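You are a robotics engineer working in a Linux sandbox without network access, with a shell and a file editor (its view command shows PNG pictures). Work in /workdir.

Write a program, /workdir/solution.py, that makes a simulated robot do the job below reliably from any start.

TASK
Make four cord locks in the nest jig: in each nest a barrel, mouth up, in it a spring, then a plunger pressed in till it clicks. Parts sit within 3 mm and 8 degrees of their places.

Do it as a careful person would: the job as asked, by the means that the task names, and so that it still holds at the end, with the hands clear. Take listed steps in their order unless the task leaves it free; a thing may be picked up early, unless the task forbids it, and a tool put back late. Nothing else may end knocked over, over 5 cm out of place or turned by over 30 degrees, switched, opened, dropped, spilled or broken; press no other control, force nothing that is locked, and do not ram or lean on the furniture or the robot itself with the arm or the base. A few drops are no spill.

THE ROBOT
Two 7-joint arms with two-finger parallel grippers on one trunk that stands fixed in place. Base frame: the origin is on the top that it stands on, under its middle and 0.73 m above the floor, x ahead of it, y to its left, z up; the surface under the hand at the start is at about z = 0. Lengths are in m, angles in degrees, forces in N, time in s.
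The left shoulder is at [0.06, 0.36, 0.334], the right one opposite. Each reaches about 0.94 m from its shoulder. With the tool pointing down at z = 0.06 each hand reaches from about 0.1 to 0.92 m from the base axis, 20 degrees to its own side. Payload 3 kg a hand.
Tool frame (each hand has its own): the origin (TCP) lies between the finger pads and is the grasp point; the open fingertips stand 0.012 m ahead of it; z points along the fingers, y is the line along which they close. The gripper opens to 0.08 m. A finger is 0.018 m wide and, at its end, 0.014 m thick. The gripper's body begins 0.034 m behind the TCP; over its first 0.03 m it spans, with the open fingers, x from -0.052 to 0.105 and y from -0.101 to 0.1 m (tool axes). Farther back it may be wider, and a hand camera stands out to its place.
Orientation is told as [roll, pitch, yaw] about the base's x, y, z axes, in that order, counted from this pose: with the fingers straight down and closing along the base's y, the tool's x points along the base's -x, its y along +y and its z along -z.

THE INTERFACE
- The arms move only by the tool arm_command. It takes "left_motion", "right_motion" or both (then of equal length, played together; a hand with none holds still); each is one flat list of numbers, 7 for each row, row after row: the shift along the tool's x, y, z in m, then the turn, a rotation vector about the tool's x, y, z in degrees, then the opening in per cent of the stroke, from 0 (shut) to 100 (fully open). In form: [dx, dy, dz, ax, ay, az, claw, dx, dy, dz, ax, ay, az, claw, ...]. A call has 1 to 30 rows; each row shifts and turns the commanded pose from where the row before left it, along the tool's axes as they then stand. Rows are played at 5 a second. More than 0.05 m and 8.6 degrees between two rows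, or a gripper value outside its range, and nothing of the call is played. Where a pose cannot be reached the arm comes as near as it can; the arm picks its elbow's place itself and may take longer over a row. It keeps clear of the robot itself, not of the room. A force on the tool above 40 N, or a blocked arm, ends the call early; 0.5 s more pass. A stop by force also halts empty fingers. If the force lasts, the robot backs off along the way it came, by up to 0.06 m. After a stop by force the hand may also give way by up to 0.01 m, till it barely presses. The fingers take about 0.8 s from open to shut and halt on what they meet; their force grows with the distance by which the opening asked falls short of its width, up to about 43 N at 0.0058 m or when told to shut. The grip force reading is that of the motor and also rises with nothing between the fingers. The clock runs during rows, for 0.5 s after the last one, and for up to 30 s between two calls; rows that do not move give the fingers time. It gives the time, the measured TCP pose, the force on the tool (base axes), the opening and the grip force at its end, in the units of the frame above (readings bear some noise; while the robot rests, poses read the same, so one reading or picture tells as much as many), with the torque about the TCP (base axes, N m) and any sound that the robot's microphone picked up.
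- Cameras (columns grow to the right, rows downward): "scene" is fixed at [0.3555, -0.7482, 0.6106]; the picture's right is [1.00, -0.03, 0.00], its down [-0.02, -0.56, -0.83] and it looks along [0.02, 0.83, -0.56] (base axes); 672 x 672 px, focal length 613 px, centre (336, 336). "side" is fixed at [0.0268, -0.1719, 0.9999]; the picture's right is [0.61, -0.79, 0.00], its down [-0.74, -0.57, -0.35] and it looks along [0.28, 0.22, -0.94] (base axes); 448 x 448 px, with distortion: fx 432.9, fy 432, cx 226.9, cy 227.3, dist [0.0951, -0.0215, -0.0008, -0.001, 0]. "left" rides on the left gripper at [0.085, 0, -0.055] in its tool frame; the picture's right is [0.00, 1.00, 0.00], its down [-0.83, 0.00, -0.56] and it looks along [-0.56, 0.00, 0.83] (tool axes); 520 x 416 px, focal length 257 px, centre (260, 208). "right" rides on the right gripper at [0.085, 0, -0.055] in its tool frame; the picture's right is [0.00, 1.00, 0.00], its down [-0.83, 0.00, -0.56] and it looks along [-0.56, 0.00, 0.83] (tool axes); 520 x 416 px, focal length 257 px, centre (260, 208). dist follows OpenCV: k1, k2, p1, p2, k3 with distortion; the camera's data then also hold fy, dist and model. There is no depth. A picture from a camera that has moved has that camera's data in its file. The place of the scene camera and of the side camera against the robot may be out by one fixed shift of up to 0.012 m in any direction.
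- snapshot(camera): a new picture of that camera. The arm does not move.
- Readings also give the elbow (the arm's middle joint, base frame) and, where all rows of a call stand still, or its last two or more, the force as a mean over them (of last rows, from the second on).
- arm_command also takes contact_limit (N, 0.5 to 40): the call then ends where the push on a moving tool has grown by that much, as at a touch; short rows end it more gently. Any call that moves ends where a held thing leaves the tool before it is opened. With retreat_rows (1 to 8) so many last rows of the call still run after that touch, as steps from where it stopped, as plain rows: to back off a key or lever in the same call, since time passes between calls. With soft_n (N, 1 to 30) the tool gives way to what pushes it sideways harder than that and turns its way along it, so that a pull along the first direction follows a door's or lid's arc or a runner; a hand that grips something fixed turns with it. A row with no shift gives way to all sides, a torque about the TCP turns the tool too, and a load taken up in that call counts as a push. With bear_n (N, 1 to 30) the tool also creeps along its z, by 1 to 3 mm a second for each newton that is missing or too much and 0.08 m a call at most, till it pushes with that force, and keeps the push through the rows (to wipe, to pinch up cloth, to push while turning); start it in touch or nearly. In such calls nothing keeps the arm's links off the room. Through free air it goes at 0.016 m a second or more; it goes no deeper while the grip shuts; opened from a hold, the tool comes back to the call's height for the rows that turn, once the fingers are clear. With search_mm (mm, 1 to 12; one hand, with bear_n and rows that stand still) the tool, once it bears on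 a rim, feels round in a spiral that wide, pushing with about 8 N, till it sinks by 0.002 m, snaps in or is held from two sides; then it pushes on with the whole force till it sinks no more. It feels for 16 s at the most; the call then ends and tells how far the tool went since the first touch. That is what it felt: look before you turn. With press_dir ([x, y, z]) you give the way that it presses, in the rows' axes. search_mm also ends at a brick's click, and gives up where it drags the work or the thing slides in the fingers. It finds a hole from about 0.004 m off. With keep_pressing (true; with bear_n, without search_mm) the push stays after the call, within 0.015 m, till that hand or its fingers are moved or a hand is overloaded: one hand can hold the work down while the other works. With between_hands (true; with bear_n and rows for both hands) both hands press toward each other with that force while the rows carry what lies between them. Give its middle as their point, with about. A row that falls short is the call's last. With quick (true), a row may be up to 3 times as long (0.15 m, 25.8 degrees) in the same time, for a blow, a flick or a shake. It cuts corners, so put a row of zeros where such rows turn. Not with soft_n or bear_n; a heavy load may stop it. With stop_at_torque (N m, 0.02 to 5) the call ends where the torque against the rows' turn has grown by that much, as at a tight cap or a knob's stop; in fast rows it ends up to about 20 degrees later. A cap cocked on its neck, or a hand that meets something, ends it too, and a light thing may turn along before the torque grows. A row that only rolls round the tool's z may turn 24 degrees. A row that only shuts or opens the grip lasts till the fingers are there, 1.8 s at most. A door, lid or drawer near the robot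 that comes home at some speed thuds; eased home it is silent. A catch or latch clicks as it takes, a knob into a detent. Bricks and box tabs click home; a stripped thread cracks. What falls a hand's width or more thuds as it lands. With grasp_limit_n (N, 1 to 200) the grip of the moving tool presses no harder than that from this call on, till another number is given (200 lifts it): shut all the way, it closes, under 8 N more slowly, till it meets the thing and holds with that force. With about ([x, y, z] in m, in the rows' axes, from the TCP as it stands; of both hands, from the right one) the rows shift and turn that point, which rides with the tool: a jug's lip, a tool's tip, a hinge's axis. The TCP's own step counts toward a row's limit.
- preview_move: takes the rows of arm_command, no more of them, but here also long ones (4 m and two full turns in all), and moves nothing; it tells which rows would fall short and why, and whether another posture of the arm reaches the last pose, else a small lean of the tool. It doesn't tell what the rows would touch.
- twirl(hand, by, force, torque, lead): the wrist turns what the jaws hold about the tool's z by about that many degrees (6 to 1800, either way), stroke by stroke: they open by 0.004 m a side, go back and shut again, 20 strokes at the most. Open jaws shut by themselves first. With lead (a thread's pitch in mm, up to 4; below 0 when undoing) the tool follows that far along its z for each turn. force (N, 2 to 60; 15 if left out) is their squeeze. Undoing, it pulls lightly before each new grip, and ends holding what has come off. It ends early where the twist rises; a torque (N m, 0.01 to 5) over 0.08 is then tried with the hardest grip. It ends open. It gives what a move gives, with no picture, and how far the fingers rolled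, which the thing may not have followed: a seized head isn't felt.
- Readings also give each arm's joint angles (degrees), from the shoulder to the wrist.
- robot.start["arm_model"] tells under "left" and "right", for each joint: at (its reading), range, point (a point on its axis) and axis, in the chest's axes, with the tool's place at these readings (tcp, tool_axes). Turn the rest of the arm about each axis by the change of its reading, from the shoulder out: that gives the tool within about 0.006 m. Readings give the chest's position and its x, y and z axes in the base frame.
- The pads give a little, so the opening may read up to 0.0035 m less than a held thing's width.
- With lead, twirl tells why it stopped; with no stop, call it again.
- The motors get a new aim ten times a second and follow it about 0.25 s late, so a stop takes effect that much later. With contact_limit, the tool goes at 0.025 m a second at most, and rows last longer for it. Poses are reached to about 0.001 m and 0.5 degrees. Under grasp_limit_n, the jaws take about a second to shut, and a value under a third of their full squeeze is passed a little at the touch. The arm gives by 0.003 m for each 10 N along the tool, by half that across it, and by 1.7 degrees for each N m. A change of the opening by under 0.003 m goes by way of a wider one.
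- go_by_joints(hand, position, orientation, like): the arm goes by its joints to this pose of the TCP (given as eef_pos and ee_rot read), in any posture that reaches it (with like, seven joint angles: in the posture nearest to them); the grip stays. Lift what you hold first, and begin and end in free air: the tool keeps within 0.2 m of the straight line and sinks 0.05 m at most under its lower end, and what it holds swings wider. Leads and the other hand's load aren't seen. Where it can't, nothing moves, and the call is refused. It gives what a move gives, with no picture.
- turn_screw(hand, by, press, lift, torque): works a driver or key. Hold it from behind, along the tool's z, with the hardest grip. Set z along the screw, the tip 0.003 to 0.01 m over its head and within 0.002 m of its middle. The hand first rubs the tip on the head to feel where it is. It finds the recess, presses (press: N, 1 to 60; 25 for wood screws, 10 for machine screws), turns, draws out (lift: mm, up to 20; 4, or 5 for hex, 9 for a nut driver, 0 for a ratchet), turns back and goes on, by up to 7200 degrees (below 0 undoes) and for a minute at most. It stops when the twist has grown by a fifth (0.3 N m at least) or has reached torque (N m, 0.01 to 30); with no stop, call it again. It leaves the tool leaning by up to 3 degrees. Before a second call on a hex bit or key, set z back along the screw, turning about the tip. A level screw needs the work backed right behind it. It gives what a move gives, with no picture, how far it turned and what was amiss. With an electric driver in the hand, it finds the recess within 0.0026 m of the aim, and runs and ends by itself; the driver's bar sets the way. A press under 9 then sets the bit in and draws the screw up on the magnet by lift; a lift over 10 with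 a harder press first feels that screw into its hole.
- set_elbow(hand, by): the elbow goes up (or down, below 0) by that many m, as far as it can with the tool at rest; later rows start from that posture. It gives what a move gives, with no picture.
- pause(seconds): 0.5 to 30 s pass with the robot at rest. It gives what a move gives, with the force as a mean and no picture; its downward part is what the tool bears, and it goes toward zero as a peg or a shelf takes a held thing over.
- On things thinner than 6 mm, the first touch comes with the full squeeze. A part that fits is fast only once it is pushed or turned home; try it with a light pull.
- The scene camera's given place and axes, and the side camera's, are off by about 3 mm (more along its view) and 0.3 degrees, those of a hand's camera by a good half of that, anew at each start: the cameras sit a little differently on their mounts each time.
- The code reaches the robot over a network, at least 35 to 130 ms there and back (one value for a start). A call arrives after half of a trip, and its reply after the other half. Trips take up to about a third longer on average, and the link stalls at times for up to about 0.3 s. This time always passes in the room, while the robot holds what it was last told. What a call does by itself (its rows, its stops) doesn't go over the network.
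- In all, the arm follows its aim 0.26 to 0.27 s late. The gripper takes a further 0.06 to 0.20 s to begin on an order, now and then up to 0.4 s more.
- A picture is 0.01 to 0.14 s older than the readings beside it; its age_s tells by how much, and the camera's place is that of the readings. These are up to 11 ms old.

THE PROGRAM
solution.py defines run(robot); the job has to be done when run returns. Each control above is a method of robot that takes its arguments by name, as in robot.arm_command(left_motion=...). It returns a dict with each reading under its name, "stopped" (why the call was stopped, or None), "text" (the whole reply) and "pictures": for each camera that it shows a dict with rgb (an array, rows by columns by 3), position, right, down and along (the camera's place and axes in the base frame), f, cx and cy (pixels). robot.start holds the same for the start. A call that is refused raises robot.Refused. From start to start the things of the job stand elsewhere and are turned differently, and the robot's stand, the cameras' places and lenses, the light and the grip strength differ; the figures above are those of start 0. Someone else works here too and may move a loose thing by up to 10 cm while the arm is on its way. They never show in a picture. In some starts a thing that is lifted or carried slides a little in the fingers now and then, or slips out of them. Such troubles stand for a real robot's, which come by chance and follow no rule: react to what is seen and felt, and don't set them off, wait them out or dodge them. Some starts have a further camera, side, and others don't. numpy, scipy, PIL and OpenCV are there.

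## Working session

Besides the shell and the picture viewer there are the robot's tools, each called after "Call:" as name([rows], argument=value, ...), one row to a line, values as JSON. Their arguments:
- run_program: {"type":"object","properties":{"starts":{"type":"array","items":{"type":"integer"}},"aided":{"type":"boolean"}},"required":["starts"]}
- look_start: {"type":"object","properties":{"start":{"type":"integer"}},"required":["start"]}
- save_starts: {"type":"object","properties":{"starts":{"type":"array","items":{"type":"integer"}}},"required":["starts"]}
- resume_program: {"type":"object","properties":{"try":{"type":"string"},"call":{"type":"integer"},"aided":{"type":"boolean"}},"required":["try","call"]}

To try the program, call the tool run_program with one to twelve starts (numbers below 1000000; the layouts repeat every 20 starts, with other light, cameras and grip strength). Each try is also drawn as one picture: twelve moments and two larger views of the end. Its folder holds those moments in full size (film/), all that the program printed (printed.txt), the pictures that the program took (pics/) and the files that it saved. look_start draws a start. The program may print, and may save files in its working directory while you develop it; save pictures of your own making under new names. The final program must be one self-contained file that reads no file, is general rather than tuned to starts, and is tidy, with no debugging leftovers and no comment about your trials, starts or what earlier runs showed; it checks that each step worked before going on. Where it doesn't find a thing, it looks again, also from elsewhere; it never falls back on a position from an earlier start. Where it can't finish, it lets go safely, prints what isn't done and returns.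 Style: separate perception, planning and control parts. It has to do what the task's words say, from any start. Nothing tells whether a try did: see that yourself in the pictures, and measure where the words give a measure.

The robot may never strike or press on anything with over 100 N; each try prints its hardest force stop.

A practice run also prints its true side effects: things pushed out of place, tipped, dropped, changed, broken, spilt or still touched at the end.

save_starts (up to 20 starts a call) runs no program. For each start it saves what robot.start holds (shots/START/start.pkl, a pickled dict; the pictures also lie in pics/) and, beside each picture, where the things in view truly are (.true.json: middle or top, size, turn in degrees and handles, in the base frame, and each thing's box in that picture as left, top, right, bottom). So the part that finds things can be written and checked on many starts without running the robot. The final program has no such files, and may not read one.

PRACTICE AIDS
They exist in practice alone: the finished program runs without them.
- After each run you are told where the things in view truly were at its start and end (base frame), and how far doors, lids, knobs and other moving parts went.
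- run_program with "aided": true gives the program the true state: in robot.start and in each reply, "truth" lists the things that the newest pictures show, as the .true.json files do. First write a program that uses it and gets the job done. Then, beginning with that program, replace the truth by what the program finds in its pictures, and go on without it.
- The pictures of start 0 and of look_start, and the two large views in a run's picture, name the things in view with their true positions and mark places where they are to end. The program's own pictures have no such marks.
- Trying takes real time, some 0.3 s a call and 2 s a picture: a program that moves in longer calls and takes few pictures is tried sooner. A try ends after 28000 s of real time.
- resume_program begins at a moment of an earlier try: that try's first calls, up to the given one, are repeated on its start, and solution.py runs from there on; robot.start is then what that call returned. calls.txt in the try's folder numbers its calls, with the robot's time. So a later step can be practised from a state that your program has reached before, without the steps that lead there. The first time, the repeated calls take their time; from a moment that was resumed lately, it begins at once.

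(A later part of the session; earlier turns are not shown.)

View /workdir/runs/034_start511/film.png

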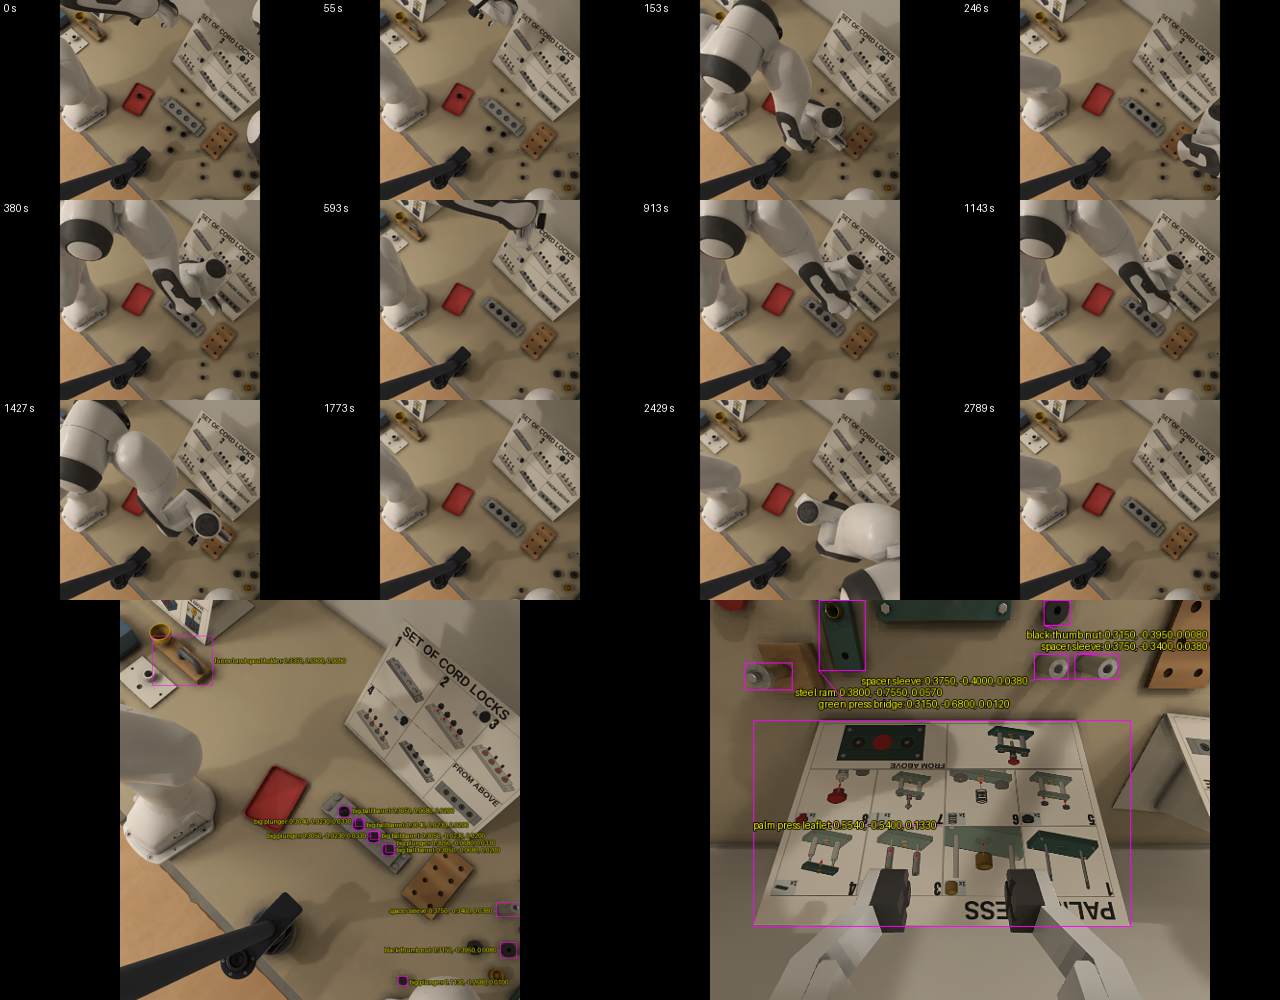

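```bash
cd /workdir; cat src/20_kin.py; cat dev/t67.py; ls runs/034_start511; head -c 600 runs/034_start511/calls.txt
```

```text
# ======================================================================================
# Planning
# ======================================================================================

# Balls that cover the right arm when all its joints read zero: the joint that carries the ball,
# the joint from whose point it is measured, its offset and its radius. The left arm mirrors it.
LINK_BALLS = [
    (0, 0, (0, 0, -0.17), 0.06), (0, 0, (0, -0.01, -0.11), 0.06), (0, 0, (0, -0.045, -0.05), 0.06),
    (0, 0, (0, -0.075, 0), 0.06), (1, 1, (0, 0, 0), 0.06), (1, 1, (0, 0.075, 0), 0.06),
    (1, 1, (0, 0.045, 0.055), 0.06), (1, 1, (0, 0.01, 0.115), 0.06), (1, 1, (0, 0, 0.17), 0.06),
    (2, 2, (0, 0, -0.09), 0.06), (2, 2, (0.035, 0.03, -0.045), 0.06), (2, 3, (0, 0.058, 0), 0.058),
    (3, 3, (0, 0, 0), 0.055), (3, 3, (0, -0.058, 0), 0.058), (3, 3, (-0.045, -0.03, 0.04), 0.06),
    (3, 4, (0, 0, -0.29), 0.06), (4, 4, (0, 0, -0.225), 0.06), (4, 4, (0, 0.035, -0.18), 0.055),
    (4, 4, (0, 0.072, -0.13), 0.042), (4, 4, (0, 0.085, -0.085), 0.04),
    (4, 4, (0, 0.085, -0.04), 0.043), (4, 4, (0, 0.078, 0), 0.055), (4, 4, (0, 0.035, 0), 0.055),
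    (5, 5, (0, 0, 0), 0.052), (5, 5, (-0.045, 0, 0), 0.052), (5, 6, (0, 0, -0.145), 0.055),
    (5, 6, (0, 0, -0.107), 0.048), (5, 6, (0, 0, -0.075), 0.047), (6, 6, (0, 0, -0.045), 0.047)]
BALL_RADII = np.array([ball[3] for ball in LINK_BALLS])
FIRST_UPPER_ARM_BALL = 7
FIRST_ELBOW_BALL = 11


def cross_matrix(v):
    return np.array([[0, -v[2], v[1]], [v[2], 0, -v[0]], [-v[1], v[0], 0]])


class Kinematics:
    """Forward and inverse kinematics of one arm, for many postures at once."""

    def __init__(self, model, chest):
        self.low, self.high = np.radians(model["range"]).T
        self.points = chest.outward(model["point"])
        self.axes = unit(np.array(model["axis"])) @ chest.R.T
        self.tool = Pose(chest.outward(model["tcp"]), chest.R @ np.array(model["tool_axes"]).T)
        points, axes, p, R = self.chain(-np.radians([model["at"]]))
        self.points, self.axes, self.tool = points[0], axes[0], Pose(p[0], R[0])
        self.side = np.sign(self.points[0, 1])

    def link_frames(self, q):
        R, t = np.tile(np.eye(3), (len(q), 1, 1)), np.zeros((len(q), 3))
        turns, shifts = [], []
        for point, axis, angle in zip(self.points, self.axes, q.T[:, :, None, None]):
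            K = cross_matrix(axis)
            turn = np.eye(3) + np.sin(angle) * K + (1 - np.cos(angle)) * (K @ K)
            t = t + np.einsum("nij,nj->ni", R, point - turn @ point)
            R = R @ turn
            turns.append(R)
            shifts.append(t)
        return np.stack(turns, 1), np.stack(shifts, 1)

    def chain(self, q):
        """The joints' points and axes, and the tool's position and axes."""
        R, t = self.link_frames(q)
        points = np.einsum("nkij,kj->nki", R, self.points) + t
        axes = np.einsum("nkij,kj->nki", R, self.axes)
        return points, axes, R[:, -1] @ self.tool.p + t[:, -1], R[:, -1] @ self.tool.R

    def balls(self, q):
        R, t = self.link_frames(q)
        links = [ball[0] for ball in LINK_BALLS]
        mirror = np.array([1, -self.side, 1])
        centres = [self.points[joint] + mirror * offset for _, joint, offset, _ in LINK_BALLS]
        return np.einsum("nkij,kj->nki", R[:, links], centres) + t[:, links]

    def strain(self, q):
        """Cost of a posture, and its gradient: low with the elbow up and no joint near its end."""
        zone = np.radians(25)
        near_end = (np.maximum(q - self.high + zone, 0) - np.maximum(self.low + zone - q, 0)) / zone
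        weights = np.array([0.0, 0.0, 0.5, 0.0, 0.05, 0.0, 0.0])
        cost = (2 * near_end ** 2 + weights * q ** 2).sum(-1)
        return cost, 4 * near_end / zone + 2 * weights * q

    def solve(self, poses, seeds, relax=True):
        """Postures that reach the poses, and whether each does.

        With relax, the spare joint is used to ease the posture; without, it stays near its seed.
        """
        aim_p, aim_R = np.array([a.p for a in poses]), np.array([a.R for a in poses])
        q = np.array(np.broadcast_to(seeds, (len(poses), 7)))
        spare = np.radians(4)
        rounds = 50 if relax else 10
        for left in range(rounds, -1, -1):
            points, axes, p, R = self.chain(q)
            twist = Rotation.from_matrix(aim_R @ R.transpose(0, 2, 1)).as_rotvec()
            error = np.hstack([aim_p - p, 0.25 * twist])
            if not left:
                return q, np.linalg.norm(error, axis=1) < 0.001
            Jt = np.concatenate([np.cross(axes, p[:, None] - points), 0.25 * axes], 2)
            J = Jt.transpose(0, 2, 1)
            ease = np.clip(-0.1 * self.strain(q)[1], -0.1, 0.1) * (relax and left > 6)
            rest = error[..., None] - J @ ease[..., None]
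            step = ease + (Jt @ np.linalg.solve(J @ Jt + 1e-4 * np.eye(6), rest))[..., 0]
            step /= np.maximum(1, np.abs(step).max(1, keepdims=True) / 0.35)
            q = np.clip(q + step, self.low + spare, self.high - spare)

    def natural(self, poses):
        """Elbow-up postures that reach the poses, and whether each does."""
        seeds = np.tile(np.radians([0.0, 10, 0, 120, 0, 50, 0]), (len(poses), 1))
        sense = self.axes[0, 2]
        for seed, pose in zip(seeds, poses):
            wrist = pose.outward([0, 0, -0.2]) - self.points[0]
            bearing = np.arctan2(wrist[1], wrist[0])
            yaw = np.arctan2(-pose.R[0, 1], pose.R[1, 1])
            middle = (self.low[6] + self.high[6]) / 2
            seed[0] = sense * bearing
            seed[6] = (sense * (bearing - yaw) - middle + np.pi) % (2 * np.pi) - np.pi + middle
        return self.solve(poses, seeds)
from data import *
rng=np.random.default_rng(int(sys.argv[1])); N=int(sys.argv[2])
def chain(pl,f):
    out=[]
    for i in range(5):
        for a in pl.arms: del a.trail[1:]
        r=pl.transfer(f,3)
        if not r: return False,out
        a,T=r; out.append('%s l%d>%d w%d c%.1f'%(a.side[0],T.grip.lean,round(T.put.pose.roll_pitch_yaw()[1]),T.grip.width*1e3,T.cost))
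        if T.goal.nest is not None: return True,out
        g=T.held.carried_by(T.put.pose); pl.scene.loose.remove(f)
        ax=UP if g.tilt<20 else -UP if g.tilt>160 else unit(g.axis*[1,1,0])
        f=Part(g.shape,np.r_[g.centre[:2],g.shape.height/2 if abs(ax[2]) else g.shape.radius],ax); pl.scene.loose.append(f); out.append(str(f.centre[:2].round(2)))
    return False,out
for n in range(N):
    run=(R15+W13)[rng.integers(len(R15+W13))]; pl=planner(run); F=pl.scene.loose; sp=pl.space(0.0)
    shape=[BARREL,BARREL,SPRING,PLUNGER][n%4]; k=ASSEMBLY.index(shape)
    own=[g for g in F if g.shape is shape]; g0=own[rng.integers(len(own))]
    pl.scene.loose=[g for g in F if g is not g0 and (g.shape is THUMB_NUT or ASSEMBLY.index(g.shape)>=k)]; pl.scene.stages=[k]*4
    for _ in range(100):
        c=g0.centre*[1,1,0]+direction(90,rng.uniform(0,360))*rng.uniform(.06,.1)+[0,0,.02]
        f=Part(shape,c,UP)
        lo,hi=pl.scene.ground.resting_heights(f); f=replace(f,centre=np.r_[c[:2],hi])
        if hi-lo<.001 and hi<shape.height/2+.001 and sp.gaps((c-[0,0,.015])[None])[0]>.018 and all(apart(c,p.centre)>.03 for p in pl.scene.parts()): break
    else: continue
    pl.scene.loose.append(f); t=time.time(); ok,out=chain(pl,f)
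    print('ok ' if ok else 'BAD',run,shape.name[0],f.centre.round(3),'gap %.3f'%sp.gaps((c+[0,0,.02])[None])[0],' '.join(out),'%.0fs'%(time.time()-t),flush=True)
calls.txt
film
film.png
pics
printed.txt
solution.py
1 1.2 s arm_command
2 4.4 s arm_command
3 5.8 s go_by_joints
4 6.6 s arm_command
5 8.4 s arm_command
6 10.1 s go_by_joints
7 11.3 s arm_command
8 16.0 s go_by_joints
9 16.1 s snapshot
10 18.2 s go_by_joints
11 18.3 s snapshot
12 19.6 s go_by_joints
13 19.6 s snapshot
14 25.3 s go_by_joints
15 25.4 s snapshot
16 26.9 s go_by_joints
17 27.0 s snapshot
18 28.4 s go_by_joints
19 28.5 s snapshot
20 30.1 s go_by_joints
21 30.2 s snapshot
22 31.7 s go_by_joints
23 31.8 s snapshot
24 33.3 s go_by_joints
25 33.4 s snapshot
26 34.9 s go_by_joints
27 36.2 s arm_command
28 40.9 s go_by_joints
29 41.0 s sn
```

```bash
cd /workdir && wc -l src/*.py && diff <(cat src/*.py) solution.py && echo same
```

```text
022 (300-311) clean unaided 12/12; backup v/src_022, v/solution_022.py
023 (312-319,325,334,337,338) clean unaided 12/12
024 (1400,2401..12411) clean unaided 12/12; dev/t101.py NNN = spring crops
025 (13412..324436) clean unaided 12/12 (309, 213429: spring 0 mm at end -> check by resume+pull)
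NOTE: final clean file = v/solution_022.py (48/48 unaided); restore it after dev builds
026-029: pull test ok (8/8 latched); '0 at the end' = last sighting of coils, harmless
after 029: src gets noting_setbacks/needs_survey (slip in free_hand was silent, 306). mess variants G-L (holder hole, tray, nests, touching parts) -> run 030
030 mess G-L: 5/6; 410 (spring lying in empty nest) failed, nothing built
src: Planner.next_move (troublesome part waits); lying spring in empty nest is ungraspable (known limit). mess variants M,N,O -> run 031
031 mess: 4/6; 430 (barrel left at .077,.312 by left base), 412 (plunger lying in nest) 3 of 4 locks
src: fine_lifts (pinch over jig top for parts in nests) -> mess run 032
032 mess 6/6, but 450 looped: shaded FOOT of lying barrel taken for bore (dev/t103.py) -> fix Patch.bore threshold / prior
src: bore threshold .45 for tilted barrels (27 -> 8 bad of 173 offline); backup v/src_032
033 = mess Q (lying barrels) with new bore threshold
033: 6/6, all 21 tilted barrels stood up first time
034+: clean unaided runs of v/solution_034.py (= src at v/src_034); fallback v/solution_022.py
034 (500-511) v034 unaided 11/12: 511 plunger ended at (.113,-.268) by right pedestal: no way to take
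   91 src/00_head.py
  237 src/10_view.py
  102 src/11_jig.py
  267 src/12_parts.py
  132 src/13_scene.py
  113 src/14_close.py
  109 src/20_kin.py
   96 src/21_space.py
  235 src/22_plan.py
  181 src/23_grasp.py
  111 src/24_task.py
  154 src/30_arm.py
  339 src/31_job.py
 2167 total
same
```

```bash
cd /workdir && cat src/00_head.py src/20_kin.py src/21_space.py
```

```text
"""Assembles four cord locks (barrel, spring, plunger) in the nest jig.

The file has four parts: geometry, perception, planning and control.
Lengths are in m and forces in N. Angles are in degrees, except for joint angles (radians).
"""
import itertools
import re
from contextlib import contextmanager, suppress
from dataclasses import dataclass, field, replace
from functools import cache, cached_property

import cv2
import numpy as np
from scipy import ndimage
from scipy.optimize import least_squares
from scipy.spatial.transform import Rotation

# ======================================================================================
# Geometry
# ======================================================================================

UP = np.array([0.0, 0.0, 1.0])
TOOL_DOWN = np.diag([-1.0, 1.0, -1.0])
STROKE = 0.08
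FINGER_TIP = 0.012


def unit(v):
    return v / np.linalg.norm(v, axis=-1, keepdims=True)


def angle_between(a, b):
    return np.degrees(np.arccos(np.clip(np.dot(a, b), -1.0, 1.0)))


def apart(a, b):
    """Horizontal distance between two points."""
    return np.hypot(a[0] - b[0], a[1] - b[1])


@dataclass(frozen=True, eq=False)
class Pose:
    """A frame: its origin p, and its axes as the columns of R."""
    p: np.ndarray
    R: np.ndarray

    @staticmethod
    def from_reading(position, roll_pitch_yaw):
        turn = Rotation.from_euler("xyz", roll_pitch_yaw, degrees=True).as_matrix()
        return Pose(np.array(position, float), turn @ TOOL_DOWN)

    @staticmethod
    def leaning(position, yaw, lean):
        """A tool pose with level jaws; a positive lean raises the camera's side."""
        return Pose.from_reading(position, [0.0, lean, yaw])

    def roll_pitch_yaw(self):
        return Rotation.from_matrix(self.R @ TOOL_DOWN).as_euler("xyz", degrees=True)

    def outward(self, points):
        return np.asarray(points) @ self.R.T + self.p

    def inward(self, points):
        return (np.asarray(points) - self.p) @ self.R

    def shifted(self, by):
        return Pose(self.p + by, self.R)


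def circle(count):
    angles = np.arange(count) * 2 * np.pi / count
    return np.column_stack([np.cos(angles), np.sin(angles), 0 * angles])


def direction(tilt, heading):
    tilt, heading = np.radians([tilt, heading])
    return np.array([np.sin(tilt) * np.cos(heading), np.sin(tilt) * np.sin(heading), np.cos(tilt)])


def box_corners(xs, ys, zs):
    return np.array(list(itertools.product(xs, ys, zs)))


def finger_hulls(opening):
    """Corners of the convex pieces of both fingers, in the tool frame."""
    # Cross sections from the tip back: z, half width, inner face and outer face.
    sections = [(FINGER_TIP, 0.009, 0.0, 0.0142), (-0.007, 0.009, 0.0, 0.0155),
                (-0.024, 0.0105, 0.004, 0.0265), (-0.036, 0.0105, 0.004, 0.0265)]
    cuts = [box_corners((-w, w), (inner, outer), (z,)) + [0, opening / 2, 0]
            for z, w, inner, outer in sections]
    return [np.vstack(pair) * [1, side, 1] for pair in zip(cuts, cuts[1:]) for side in (1, -1)]


# ======================================================================================
# Planning
# ======================================================================================

# Balls that cover the right arm when all its joints read zero: the joint that carries the ball,
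# the joint from whose point it is measured, its offset and its radius. The left arm mirrors it.
LINK_BALLS = [
    (0, 0, (0, 0, -0.17), 0.06), (0, 0, (0, -0.01, -0.11), 0.06), (0, 0, (0, -0.045, -0.05), 0.06),
    (0, 0, (0, -0.075, 0), 0.06), (1, 1, (0, 0, 0), 0.06), (1, 1, (0, 0.075, 0), 0.06),
    (1, 1, (0, 0.045, 0.055), 0.06), (1, 1, (0, 0.01, 0.115), 0.06), (1, 1, (0, 0, 0.17), 0.06),
    (2, 2, (0, 0, -0.09), 0.06), (2, 2, (0.035, 0.03, -0.045), 0.06), (2, 3, (0, 0.058, 0), 0.058),
    (3, 3, (0, 0, 0), 0.055), (3, 3, (0, -0.058, 0), 0.058), (3, 3, (-0.045, -0.03, 0.04), 0.06),
    (3, 4, (0, 0, -0.29), 0.06), (4, 4, (0, 0, -0.225), 0.06), (4, 4, (0, 0.035, -0.18), 0.055),
    (4, 4, (0, 0.072, -0.13), 0.042), (4, 4, (0, 0.085, -0.085), 0.04),
    (4, 4, (0, 0.085, -0.04), 0.043), (4, 4, (0, 0.078, 0), 0.055), (4, 4, (0, 0.035, 0), 0.055),
    (5, 5, (0, 0, 0), 0.052), (5, 5, (-0.045, 0, 0), 0.052), (5, 6, (0, 0, -0.145), 0.055),
    (5, 6, (0, 0, -0.107), 0.048), (5, 6, (0, 0, -0.075), 0.047), (6, 6, (0, 0, -0.045), 0.047)]
BALL_RADII = np.array([ball[3] for ball in LINK_BALLS])
FIRST_UPPER_ARM_BALL = 7
FIRST_ELBOW_BALL = 11


def cross_matrix(v):
    return np.array([[0, -v[2], v[1]], [v[2], 0, -v[0]], [-v[1], v[0], 0]])


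class Kinematics:
    """Forward and inverse kinematics of one arm, for many postures at once."""

    def __init__(self, model, chest):
        self.low, self.high = np.radians(model["range"]).T
        self.points = chest.outward(model["point"])
        self.axes = unit(np.array(model["axis"])) @ chest.R.T
        self.tool = Pose(chest.outward(model["tcp"]), chest.R @ np.array(model["tool_axes"]).T)
        points, axes, p, R = self.chain(-np.radians([model["at"]]))
        self.points, self.axes, self.tool = points[0], axes[0], Pose(p[0], R[0])
        self.side = np.sign(self.points[0, 1])

    def link_frames(self, q):
        R, t = np.tile(np.eye(3), (len(q), 1, 1)), np.zeros((len(q), 3))
        turns, shifts = [], []
        for point, axis, angle in zip(self.points, self.axes, q.T[:, :, None, None]):
            K = cross_matrix(axis)
            turn = np.eye(3) + np.sin(angle) * K + (1 - np.cos(angle)) * (K @ K)
            t = t + np.einsum("nij,nj->ni", R, point - turn @ point)
            R = R @ turn
            turns.append(R)
            shifts.append(t)
        return np.stack(turns, 1), np.stack(shifts, 1)

    def chain(self, q):
        """The joints' points and axes, and the tool's position and axes."""
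        R, t = self.link_frames(q)
        points = np.einsum("nkij,kj->nki", R, self.points) + t
        axes = np.einsum("nkij,kj->nki", R, self.axes)
        return points, axes, R[:, -1] @ self.tool.p + t[:, -1], R[:, -1] @ self.tool.R

    def balls(self, q):
        R, t = self.link_frames(q)
        links = [ball[0] for ball in LINK_BALLS]
        mirror = np.array([1, -self.side, 1])
        centres = [self.points[joint] + mirror * offset for _, joint, offset, _ in LINK_BALLS]
        return np.einsum("nkij,kj->nki", R[:, links], centres) + t[:, links]

    def strain(self, q):
        """Cost of a posture, and its gradient: low with the elbow up and no joint near its end."""
        zone = np.radians(25)
        near_end = (np.maximum(q - self.high + zone, 0) - np.maximum(self.low + zone - q, 0)) / zone
        weights = np.array([0.0, 0.0, 0.5, 0.0, 0.05, 0.0, 0.0])
        cost = (2 * near_end ** 2 + weights * q ** 2).sum(-1)
        return cost, 4 * near_end / zone + 2 * weights * q

    def solve(self, poses, seeds, relax=True):
        """Postures that reach the poses, and whether each does.

        With relax, the spare joint is used to ease the posture; without, it stays near its seed.
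        """
        aim_p, aim_R = np.array([a.p for a in poses]), np.array([a.R for a in poses])
        q = np.array(np.broadcast_to(seeds, (len(poses), 7)))
        spare = np.radians(4)
        rounds = 50 if relax else 10
        for left in range(rounds, -1, -1):
            points, axes, p, R = self.chain(q)
            twist = Rotation.from_matrix(aim_R @ R.transpose(0, 2, 1)).as_rotvec()
            error = np.hstack([aim_p - p, 0.25 * twist])
            if not left:
                return q, np.linalg.norm(error, axis=1) < 0.001
            Jt = np.concatenate([np.cross(axes, p[:, None] - points), 0.25 * axes], 2)
            J = Jt.transpose(0, 2, 1)
            ease = np.clip(-0.1 * self.strain(q)[1], -0.1, 0.1) * (relax and left > 6)
            rest = error[..., None] - J @ ease[..., None]
            step = ease + (Jt @ np.linalg.solve(J @ Jt + 1e-4 * np.eye(6), rest))[..., 0]
            step /= np.maximum(1, np.abs(step).max(1, keepdims=True) / 0.35)
            q = np.clip(q + step, self.low + spare, self.high - spare)

    def natural(self, poses):
        """Elbow-up postures that reach the poses, and whether each does."""
        seeds = np.tile(np.radians([0.0, 10, 0, 120, 0, 50, 0]), (len(poses), 1))
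        sense = self.axes[0, 2]
        for seed, pose in zip(seeds, poses):
            wrist = pose.outward([0, 0, -0.2]) - self.points[0]
            bearing = np.arctan2(wrist[1], wrist[0])
            yaw = np.arctan2(-pose.R[0, 1], pose.R[1, 1])
            middle = (self.low[6] + self.high[6]) / 2
            seed[0] = sense * bearing
            seed[6] = (sense * (bearing - yaw) - middle + np.pi) % (2 * np.pi) - np.pi + middle
        return self.solve(poses, seeds)


# ---- Free space -----------------------------------------------------------------------

def skin(corners, step):
    """Points on the faces of a block with eight corners."""
    block = corners.reshape(2, 2, 2, 3)
    for axis in range(3):
        first, last = np.moveaxis(block, axis, 0)
        count = int(np.linalg.norm(last - first, axis=-1).max() / step) + 2
        block = np.linspace(first, last, count, axis=axis)
    outer = np.ones(block.shape[:3], bool)
    outer[1:-1, 1:-1, 1:-1] = False
    return block[outer]


def finger_points(opening):
    return np.vstack([skin(hull, 0.005 if hull[:, 2].max() > 0 else 0.01)
                      for hull in finger_hulls(opening)])


HAND_CAMERA_SLANT = 34
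HAND_CAMERA = Pose(np.array([0.085, 0.0, -0.055]),
                   Rotation.from_euler("y", -HAND_CAMERA_SLANT, degrees=True).as_matrix())
# The gripper's body, its flange, the block on its side, the last link with its two lugs,
# and the camera with its stalk.
HAND_POINTS = np.vstack([skin(corners, 0.016) for corners in (
    box_corners((-0.02, 0.02), (-0.102, 0.102), (-0.1, -0.034)),
    box_corners((-0.032, 0.032), (-0.04, 0.04), (-0.103, -0.075)),
    box_corners((-0.052, -0.037), (-0.016, 0.016), (-0.08, -0.045)),
    box_corners((-0.044, 0.044), (-0.035, 0.035), (-0.13, -0.103)),
    box_corners((-0.028, 0.028), (-0.09, 0.09), (-0.145, -0.103)),
    box_corners((0.035, 0.08), (-0.004, 0.004), (-0.095, -0.07)),
    HAND_CAMERA.outward(box_corners((-0.012, 0.012), (-0.012, 0.012), (-0.024, 0))))])
LOAD_POINTS = skin(box_corners((-0.012, 0.012), (-0.012, 0.012), (0.012, 0.024)), 0.013)


def part_gaps(part, points):
    """About how far points lie from a part."""
    radii, heights = np.vstack(part.shape.pieces).T
    x, y, z = (part.frame.inward(points) + part.shape.height / 2 * UP).T
    return np.hypot(np.maximum(np.hypot(x, y) - np.interp(z, heights, radii), 0),
                    z - z.clip(0, part.shape.height))


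@dataclass(frozen=True)
class Block:
    """An upright box grown sideways by a radius; a cylinder if the box has no width."""
    centre: tuple
    half_size: tuple
    radius: float

    def gaps(self, points):
        x, y, z = np.moveaxis(np.maximum(np.abs(points - self.centre) - self.half_size, 0), -1, 0)
        return np.hypot(np.maximum(np.hypot(x, y) - self.radius, 0), z)


# The robot's trunk: its foot, its neck, the bracket that juts out, and the pole.
TRUNK = [Block(*sizes) for sizes in (
    ((0, 0, 0), (0, 0, 0.045), 0.052), ((0, 0, 0), (0, 0, 0.105), 0.04),
    ((-0.016, 0, 0.1125), (0.094, 0.025, 0.01), 0.0), ((-0.045, 0, 0.5), (0.05, 0, 0.4), 0.02))]


def pedestal_zones(trim):
    """The room round the arms' pedestals that the robot will not enter."""
    return [Block((0.06, y, 0.105), (0, 0, 0.075), 0.103 - trim / 2) for y in (-0.36, 0.36)]


class Space:
    """Distances from the things that stay put: clutter, fixtures, the back wall and the trunk."""
    LEVELS = np.float32([TRAY_FLOOR, NEST_FLOOR, FLAT_TOP, JIG_TOP,
                         *np.arange(0.025, TALLEST, 0.01)])

    def __init__(self, ground, clutter, trim=0.0):
        """The outlines err outward; in tight places, trim takes that much off them."""
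        self.trim, self.body = trim, TRUNK + pedestal_zones(trim)
        trimmed = cv2.erode(clutter, disc(trim / CELL))
        heights = np.maximum(ground.heights, np.where(footprint(0.075 * RING), 0, trimmed))
        self.reaches = np.dstack([np.float16(distance_to(heights > below + 1e-4) * CELL)
                                  for below in (0, *self.LEVELS[:-1])])
        open_rows = np.flatnonzero((clutter < TALLEST / 2).mean(1) > 0.1)
        self.wall = BENCH_X[0] + CELL * open_rows.max()

    def gaps(self, points):
        sideways = np.maximum(np.float32(self.reaches[cells_of(points)]) - CELL / 2, 0)
        above = np.maximum(np.float32(points[..., 2:]) - self.LEVELS, 0)
        clutter = np.sqrt((sideways ** 2 + above ** 2).min(-1))
        body = [block.gaps(points) for block in self.body]
        return np.min([clutter, self.wall - points[..., 0], *body], 0)


def ball_gaps(points, centres, radii):
    """The distance from each set of points to the nearest of its set of balls."""
    squares = ((points ** 2).sum(-1)[..., None] + (centres ** 2).sum(-1)[..., None, :]
               - 2 * points @ np.swapaxes(centres, -1, -2))
    return (np.sqrt(np.maximum(squares, 0)) - radii).min(-1)
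```

```bash
cd /workdir && cat src/22_plan.py src/23_grasp.py
```

```text
# ---- Postures and routes --------------------------------------------------------------

# Where a slide to a pose may begin: the height, how far back along a leaning tool, and the cost.
HOVERS = ((0.092, 0.0, 0.0), (0.092, 0.07, 0.2), (0.092, 0.14, 0.4), (0.17, 0.0, 0.3),
          (0.068, 0.0, 0.6), (0.32, 0.0, 1.0))
FINGER_GAP, HAND_GAP, ARM_GAP = 0.001, 0.004, 0.008
FREE_AIR, SWING_GAP = 0.006, 0.012
VIEW_DISTANCES = (0.155, 0.21, 0.3)
JOINT_WEIGHTS = np.array([1.0, 1.0, 0.7, 0.7, 0.4, 0.4, 0.25])


@dataclass(frozen=True, eq=False)
class Stance:
    """A pose of the tool, with the posture in which the arm takes it."""
    pose: Pose
    posture: np.ndarray


@dataclass(frozen=True, eq=False)
class Reach:
    """A pose of the tool, the stance in free air from which it is reached, and what it costs."""
    pose: Pose
    hover: Stance
    cost: float


def carry(points, p, R):
    """Where points of the tool are, for each of many positions and orientations."""
    return points @ R.transpose(0, 2, 1) + p[:, None]


def joint_travel(a, b):
    return np.linalg.norm((a - b) * JOINT_WEIGHTS, axis=-1)


def own_side_stance(kinematics, x, y, z, yaw, lean):
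    """A stance high over the bench; y counts toward the arm's own side."""
    pose = Pose.leaning([x, y * kinematics.side, z], yaw, lean)
    return Stance(pose, kinematics.natural([pose])[0][0])


def park_stance(kinematics):
    return own_side_stance(kinematics, 0.42, 0.52, 0.36, 0, 0)


def survey_stances(kinematics):
    """A round of stances from which an arm's camera sees its half of the bench from all sides."""
    return [own_side_stance(kinematics, *place) for place in (
        (0.54, 0.44, 0.34, 180, 10), (0.54, 0.26, 0.34, 180, 10), (0.54, 0.08, 0.34, 180, 10),
        (0.46, 0.08, 0.32, 0, 20), (0.27, 0.02, 0.23, 0, 38), (0.23, 0.16, 0.23, 0, 36),
        (0.46, 0.26, 0.32, 0, 20), (0.34, 0.36, 0.30, 0, 25), (0.46, 0.44, 0.32, 0, 20))]


@dataclass
class Mishaps:
    """The poses, and the swings from one posture to another, that went wrong for an arm lately."""
    poses: list = field(default_factory=list)
    swings: list = field(default_factory=list)

    def distrust(self, pose):
        """1 for each time that this pose went wrong, less for poses near it."""
        return sum(np.exp(-np.sum((pose.p - bad.p) ** 2) / 0.03 ** 2
                          - 2 * np.sum((pose.R - bad.R) ** 2)) for bad in self.poses)

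    def bars(self, start, end):
        return any(joint_travel(start, a) + joint_travel(end, b) < 0.1 for a, b in self.swings)


class Navigator:
    """Finds postures and routes for one arm while the other is parked."""

    def __init__(self, kinematics, parked, space, parts, mishaps):
        self.kinematics, self.space, self.parts, self.mishaps = kinematics, space, parts, mishaps
        park = park_stance(parked)
        self.parked_balls = np.vstack([parked.balls(park.posture[None])[0],
                                       park.pose.outward([0, 0, -0.07])])
        self.parked_radii = np.r_[BALL_RADII, 0.115] + 0.015 - 2 * space.trim

    def margins(self, points, gap, scale, skip):
        """How far beyond a gap each set of points stays from everything, and a cost of nearness."""
        gaps, low = self.space.gaps(points), points[..., 2] < 0.08
        other_arm = ball_gaps(points[~low], self.parked_balls, self.parked_radii)
        gaps[~low] = np.minimum(gaps[~low], other_arm)
        parts = [part_gaps(part, points[low]) + self.space.trim / 10
                 for part in self.parts if part is not skip]
        gaps[low] = np.min([gaps[low], *parts], 0)
        nearness = np.log1p(np.exp((gap - gaps) / scale).sum(1))
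        return (np.minimum(gaps, points[..., 2]) - gap).min(1), 0.3 * nearness

    def hand_margins(self, p, R, tips, skip=None, stride=1):
        tips, hand = (carry(points[::stride], p, R) for points in (tips, HAND_POINTS))
        least, cost = zip(self.margins(tips, FINGER_GAP, 0.004, skip),
                          self.margins(hand, HAND_GAP, 0.008, skip))
        return np.minimum(*least), sum(cost)

    def arm_margins(self, p, R, postures):
        balls, hand = self.kinematics.balls(postures), carry(HAND_POINTS[::5], p, R)
        own = ball_gaps(hand, balls[:, :FIRST_ELBOW_BALL], BALL_RADII[:FIRST_ELBOW_BALL]).min(1)
        least, cost = self.margins(balls[:, FIRST_UPPER_ARM_BALL:],
                                   BALL_RADII[FIRST_UPPER_ARM_BALL:] + ARM_GAP, 0.012, None)
        return np.minimum(least, own - 2 * ARM_GAP), cost

    def slides(self, p, R, postures, ways, tips, skip):
        """For each pose that can slide its way out into free air: index, final posture and cost."""
        left = np.arange(len(p))
        for share in np.linspace(0, 1, int(np.linalg.norm(ways, axis=1).max() / 0.025) + 2)[1:]:
            at = (p + share * ways)[left], R[left]
            postures, good = self.kinematics.solve(list(map(Pose, *at)), postures, relax=False)
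            least, cost = zip(self.hand_margins(*at, tips, skip), self.arm_margins(*at, postures))
            good &= np.minimum(*least) >= (FREE_AIR if share == 1 else 0)
            left, postures, cost = left[good], postures[good], sum(cost)[good]
            if not len(left):
                break
        return zip(left, postures, cost)

    def reaches(self, poses, opening, skip=None):
        """The ways in which the tool can slide to these poses from a hover in free air."""
        tips = finger_points(opening)
        p = np.reshape([pose.p for pose in poses], (-1, 3))
        R = np.reshape([pose.R for pose in poses], (-1, 3, 3))
        for stride in (11, 1):
            least, cost = self.hand_margins(p, R, tips, skip, stride)
            p, R, cost = p[least >= 0], R[least >= 0], cost[least >= 0]
            if not len(p):
                return []
        postures, wanting = self.kinematics.natural(list(map(Pose, p, R)))
        least, nearness = self.arm_margins(p, R, postures)
        wanting &= least >= 0
        across = np.maximum(-p[:, 1] * self.kinematics.side - 0.05, 0)
        cost += nearness + self.kinematics.strain(postures)[0] + 10 * across
        found = []
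        for height, back, detour in HOVERS:
            p, R, postures, cost, wanting = (x[wanting] for x in (p, R, postures, cost, wanting))
            if not len(p):
                break
            ways = np.maximum(height - p[:, 2:], 0) * UP - back * R[:, :, 2] * [1, 1, 0]
            for i, posture, nearness in self.slides(p, R, postures, ways, tips, skip):
                pose, hover = Pose(p[i], R[i]), Stance(Pose(p[i] + ways[i], R[i]), posture)
                doubt = max(map(self.mishaps.distrust, (pose, hover.pose)))
                if doubt < 0.9:
                    found.append(Reach(pose, hover, cost[i] + detour + nearness + 8 * doubt))
                wanting[i] = nearness + doubt > 0.4
        return found

    def swing_margins(self, postures, opening):
        _, _, p, R = self.kinematics.chain(postures)
        tips = np.vstack([finger_points(opening)[::3], LOAD_POINTS])
        return np.minimum(self.hand_margins(p, R, tips)[0], self.arm_margins(p, R, postures)[0])

    def can_swing(self, start, end, opening):
        """Whether the straight line between two postures keeps clear of everything."""
        count = int(joint_travel(start.posture, end.posture) / 0.04) + 3
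        postures = np.linspace(start.posture, end.posture, count)
        p = self.kinematics.chain(postures)[2]
        if (self.mishaps.bars(start.posture, end.posture)
                or np.linalg.norm(p - np.linspace(p[0], p[-1], count), axis=1).max() > 0.17
                or p[:, 2].min() < min(p[0, 2], p[-1, 2]) - 0.035):
            return False
        least = self.swing_margins(postures, opening)
        needed = [least[k] - 0.003 + 0.03 * joint_travel(postures, postures[k]) for k in (0, -1)]
        return bool((least >= np.minimum(np.min(needed, 0), SWING_GAP)).all())

    def stopovers(self, start, end, opening):
        """Stances in free air that may serve on the way: higher up, or nearer to the middle."""
        halfway = (start.posture + end.posture) / 2
        _, _, p, R = self.kinematics.chain(halfway[None])
        middle = own_side_stance(self.kinematics, 0.33, 0.05, 0.35, 0, 0)
        poses, seeds = [], []
        for stance in (start, Stance(Pose(p[0], R[0]), halfway), end):
            inward, height = (middle.pose.p - stance.pose.p) * [1, 1, 0], stance.pose.p[2]
            for z, share in ((0.13, 0), (0.22, 0), (0.35, 0), (0.1, 0.3), (0.15, 0.7)):
                poses.append(stance.pose.shifted(share * inward + max(z - height, 0) * UP))
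                seeds.append(stance.posture)
        postures, good = self.kinematics.solve(poses, np.array(seeds))
        good &= self.swing_margins(postures, opening) > FREE_AIR
        stops = [Stance(poses[i], postures[i]) for i in np.flatnonzero(good)]
        return stops + [middle, park_stance(self.kinematics)]

    def route(self, start, end, opening):
        """The stances of the shortest clear way, its end included; None if there is none."""
        if self.can_swing(start, end, opening):
            return [end]
        stops = self.stopovers(start, end, opening) + [end]
        ways = [(0.0, [start])]
        while ways:
            ways.sort(key=lambda way: -way[0] - joint_travel(way[1][-1].posture, end.posture))
            length, way = ways.pop()
            last = way[-1]
            if last is start or (last in stops and self.can_swing(way[-2], last, opening)):
                if last is end:
                    return way[1:]
                stops = [stop for stop in stops if stop is not last]
                ways += [(length + 0.1 + joint_travel(last.posture, stop.posture), way + [stop])
                         for stop in stops]
        return None

    def viewpoints(self, spot, posture, count, slant, taken=(), distances=VIEW_DISTANCES):
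        """Reaches from which the camera sees a spot from different sides, at about that slant."""
        options = []
        for distance, lean in sorted(itertools.product(distances, (20, 0, -20)),
                                     key=lambda option: view_cost(*option, slant)):
            aimed_at = HAND_CAMERA.outward(distance * UP)
            poses = [Pose.leaning(spot, yaw, lean) for yaw in range(0, 360, 20)]
            poses = [pose.shifted(-pose.R @ aimed_at) for pose in poses]
            poses = [pose for pose in poses if self.sees(pose.outward(HAND_CAMERA.p), spot)]
            options += [replace(reach, cost=reach.cost + view_cost(distance, lean, slant))
                        for reach in self.reaches(poses, 0.04)]
            chosen = spread_out(options, spot, posture, count, taken)
            if len(chosen) == count:
                break
        return chosen

    def sees(self, eye, spot):
        return self.space.gaps(np.linspace(eye, spot + 0.02 * unit(eye - spot), 30)).min() > 0.004


def view_cost(distance, lean, slant):
    return 15 * (distance - VIEW_DISTANCES[0]) + abs(HAND_CAMERA_SLANT - lean - slant) / 30


def spread_out(options, spot, posture, count, taken):
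    """The cheapest viewpoints, count at most, at bearings apart from each other and those taken."""
    def is_new(reach):
        bearing = unit((reach.pose.outward(HAND_CAMERA.p) - spot)[:2])
        return all(angle_between(bearing, unit((eye - spot)[:2])) > 55 for eye in eyes)

    chosen, eyes = [], list(taken)
    while len(chosen) < count and (options := list(filter(is_new, options))):
        best = min(options, key=lambda r: r.cost + 0.3 * joint_travel(r.hover.posture, posture))
        chosen.append(best)
        eyes.append(best.pose.outward(HAND_CAMERA.p))
        posture = best.hover.posture
    return chosen


# ---- Grips, and where to put things ---------------------------------------------------

GRIP_HEIGHTS = {BARREL: 0.011, SPRING: 0.0105, PLUNGER: 0.014}
PAD_DEPTH, FIRM_PAD_DEPTH = 0.0035, 0.006
JAW_PLAY = 0.008
LEANS = (0, 15, -15, 28, -24, 38, -29, 44, 49, -33, 54)
FINE_LEANS = (*LEANS, 3, -3, 6, -6, 10, -10, 21, -20, 34, -27)
PAD_PLACES = (0.0, 0.003, -0.003, 0.0055, -0.0055, 0.007, -0.007)
FINE_PAD_PLACES = tuple(0.001 * np.arange(-7, 8))


@dataclass(frozen=True, eq=False)
class Goal:
    """A point to put a part on, a level that the fingers must stay over, and the longest fall.

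    A part that lies there with its head toward one of the headings can be stood up.
    """
    spot: np.ndarray
    rim: float
    fall: float
    nest: int | None = None
    headings: frozenset = frozenset()

    def awkwardness(self, part):
        """The cost of leaving a part lying in such a way that it can't well be stood up."""
        if abs(part.tilt - 90) > 45:
            return 0
        along = unit(part.axis * [1, 1, 0])
        usable = sum(angle_between(along, direction(90, heading)) < 30 for heading in self.headings)
        return 2 * max(4 - usable, 0)


def nest_goal(scene, nest, shape):
    rim, fall = {BARREL: (JIG_TOP + 0.0012, 0.007), SPRING: (BARREL_TOP + 0.001, 0.018),
                 PLUNGER: (BARREL_TOP, 0.0)}[shape]
    return Goal(seated(shape, scene.nests[nest]).at(0), rim, fall, nest)


def goal_under(part):
    foot = part.points[:, 2].min()
    return Goal(np.r_[part.centre[:2], foot], foot, 0.0)


def bench_goals(space, parts, near, count):
    """Free places on the bench, with much room round them."""
    taken = np.any([footprint(part.points) for part in parts] + [footprint(0.12 * RING)], 0)
    room = np.minimum(space.reaches[..., 0], distance_to(taken) * CELL)
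    grid = bench_grid(0.0).astype(float)
    worth = (np.minimum(room, 0.11) + 0.3 * np.minimum(space.reaches[..., 8], 0.15)
             - 0.06 * np.linalg.norm(grid - near, axis=2))
    worth[(room < 0.035) | (np.abs(grid[..., 0] - 0.34) > 0.2) | (np.abs(grid[..., 1]) > 0.38)] = -1
    goals = []
    while len(goals) < count and worth.max() > -1:
        spot = grid[np.unravel_index(worth.argmax(), worth.shape)]
        goals.append(Goal(spot, 0.0, 0.004))
        worth[np.linalg.norm(grid - spot, axis=2) < 0.15] = -1
    return goals


@dataclass(frozen=True)
class Pinch:
    """How the jaws meet a part: at which height of its axis, how wide, and at which yaws.

    sense tells which way the part's tilt changes with the tool's lean; 0 if it can't be turned.
    """
    height: float
    narrowest: float
    widest: float
    opening: float
    yaws: tuple
    sense: int


@dataclass(frozen=True)
class Grip:
    """A pinch with the tool's lean, its place on the pads, and its lift off the part's axis."""
    pinch: Pinch
    lean: float
    pad_x: float
    depth: float
    lift: float

    def poses(self, part):
        spot = part.at(self.pinch.height) + self.lift * UP
        poses = [Pose.leaning(spot, yaw, self.lean) for yaw in self.pinch.yaws]
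        return [pose.shifted(-pose.R @ [self.pad_x, 0, FINGER_TIP - self.depth]) for pose in poses]


@dataclass(frozen=True, eq=False)
class Transfer:
    """A plan to take a part and put it down."""
    grip: Grip
    pick: Reach
    put: Reach
    goal: Goal
    cost: float


def square_pinches(part, fine):
    """The pinches across a part's axis; a lying part swings into line with jaws a little askew."""
    width = 2 * part.shape.radius
    height = GRIP_HEIGHTS[part.shape] - 0.001 * (part.tilt > 135)
    heading = np.degrees(np.arctan2(part.axis[1], part.axis[0]))
    skews = (0, 20, -20) if fine and abs(part.tilt - 90) < 15 else (0,)
    for sense in (1, -1) if part.tilt else (1,):
        yaws = (range(0, 360, 5 if fine else 15) if part.tilt in (0, 180)
                else [heading + skew + 90 - 90 * sense for skew in skews])
        yield Pinch(height, width - 0.004, width + 0.0015, width + JAW_PLAY, tuple(yaws), sense)


def loose_pinch(part):
    """A pinch from any side, which is good enough to carry a part to a better place."""
    width = 2 * np.linalg.norm(part.points - part.centre, axis=1).max()
    return Pinch(part.shape.height / 2, part.shape.radius, width, width + JAW_PLAY / 2,
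                 tuple(range(0, 360, 10)), 0)


def fine_lifts(part, pinch):
    """How much higher than usual a pinch may be; in a nest it has to clear the jig's top."""
    over_jig = JIG_TOP + 1.2 * FINGER_GAP + PAD_DEPTH - part.at(pinch.height)[2]
    return (0, 0.002, over_jig) if 0.002 < over_jig < 0.0055 else (0, 0.002)


def grip_options(part, tilts, fine):
    """Grips that let a part be put down at one of the tilts: (cost, grip, lean at putting down)."""
    depth = FIRM_PAD_DEPTH if part.shape is BARREL and part.tilt and not fine else PAD_DEPTH
    choices = [(square_pinches(part, fine), FINE_LEANS if fine else LEANS, PAD_PLACES)]
    if fine and part.tilt and tilts == [part.tilt]:
        choices.append(([loose_pinch(part)], LEANS, FINE_PAD_PLACES))
    grips = [Grip(pinch, lean, pad_x, depth, lift) for choice in choices
             for pinch, lean, pad_x in itertools.product(*choice)
             for lift in (fine_lifts(part, pinch) if fine and tilts[0] == part.tilt else (0,))]
    options = []
    for grip, tilt in itertools.product(grips, tilts):
        put_lean = grip.lean - grip.pinch.sense * (part.tilt - tilt)
        cost = (abs(grip.lean) / 50 + abs(put_lean) / 50 + (grip.pad_x / 0.005) ** 2
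                + abs(tilt - tilts[0]) / 6 + (grip.pinch.sense == 0) + (grip.lift > 0))
        if min(LEANS) <= put_lean <= max(LEANS):
            options.append((cost, grip, put_lean))
    return sorted(options, key=lambda option: option[0])


def put_poses(held, lean, goal, opening):
    """The tool's poses at which a held part can be let go onto a goal, and how far it falls."""
    level = Pose.leaning(np.zeros(3), 0, lean)
    lowest, tips = (level.outward(x)[:, 2].min() for x in (held.points, finger_points(opening)))
    fall = max(goal.rim + 1.1 * FINGER_GAP - tips - (goal.spot[2] - lowest), 0)
    poses = [Pose.leaning(goal.spot + (fall - lowest) * UP, yaw, lean) for yaw in range(0, 360, 15)]
    return [pose.shifted(-pose.R @ held.centre * [1, 1, 0]) for pose in poses], fall


def cheapest(plans):
    return min(plans, key=lambda plan: plan.cost, default=None)


def plan_transfer(navigator, posture, part, goals, tilts, fine=False):
    """The cheapest way for an arm to bring a part to one of the goals; None if it has none."""
    @cache
    def picks(grip):
        poses, opening = grip.poses(part), grip.pinch.opening
        if poses[0].outward(finger_points(opening))[:, 2].min() < FINGER_GAP:
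            return []
        return navigator.reaches(poses, opening, skip=part)

    def best_plan(cost, grip, lean, goal):
        held = part.seen_from(grip.poses(part)[0])
        poses, fall = put_poses(held, lean, goal, grip.pinch.opening)
        puts = navigator.reaches(poses, grip.pinch.opening, part) if fall <= goal.fall else []
        puts = [replace(put, cost=put.cost + goal.awkwardness(held.carried_by(put.pose)))
                for put in puts]
        cost += fall / (goal.fall + 0.001)
        return cheapest(Transfer(grip, pick, put, goal, cost + pick.cost + put.cost
                                 + 0.1 * joint_travel(posture, pick.hover.posture)
                                 + 0.3 * joint_travel(pick.hover.posture, put.hover.posture))
                        for pick in picks(grip) for put in puts)

    plans = (best_plan(*option, goal) for option in grip_options(part, tilts, fine)
             if picks(option[1]) for goal in goals)
    return cheapest(itertools.islice(filter(None, plans), 12 if fine else 5))
```

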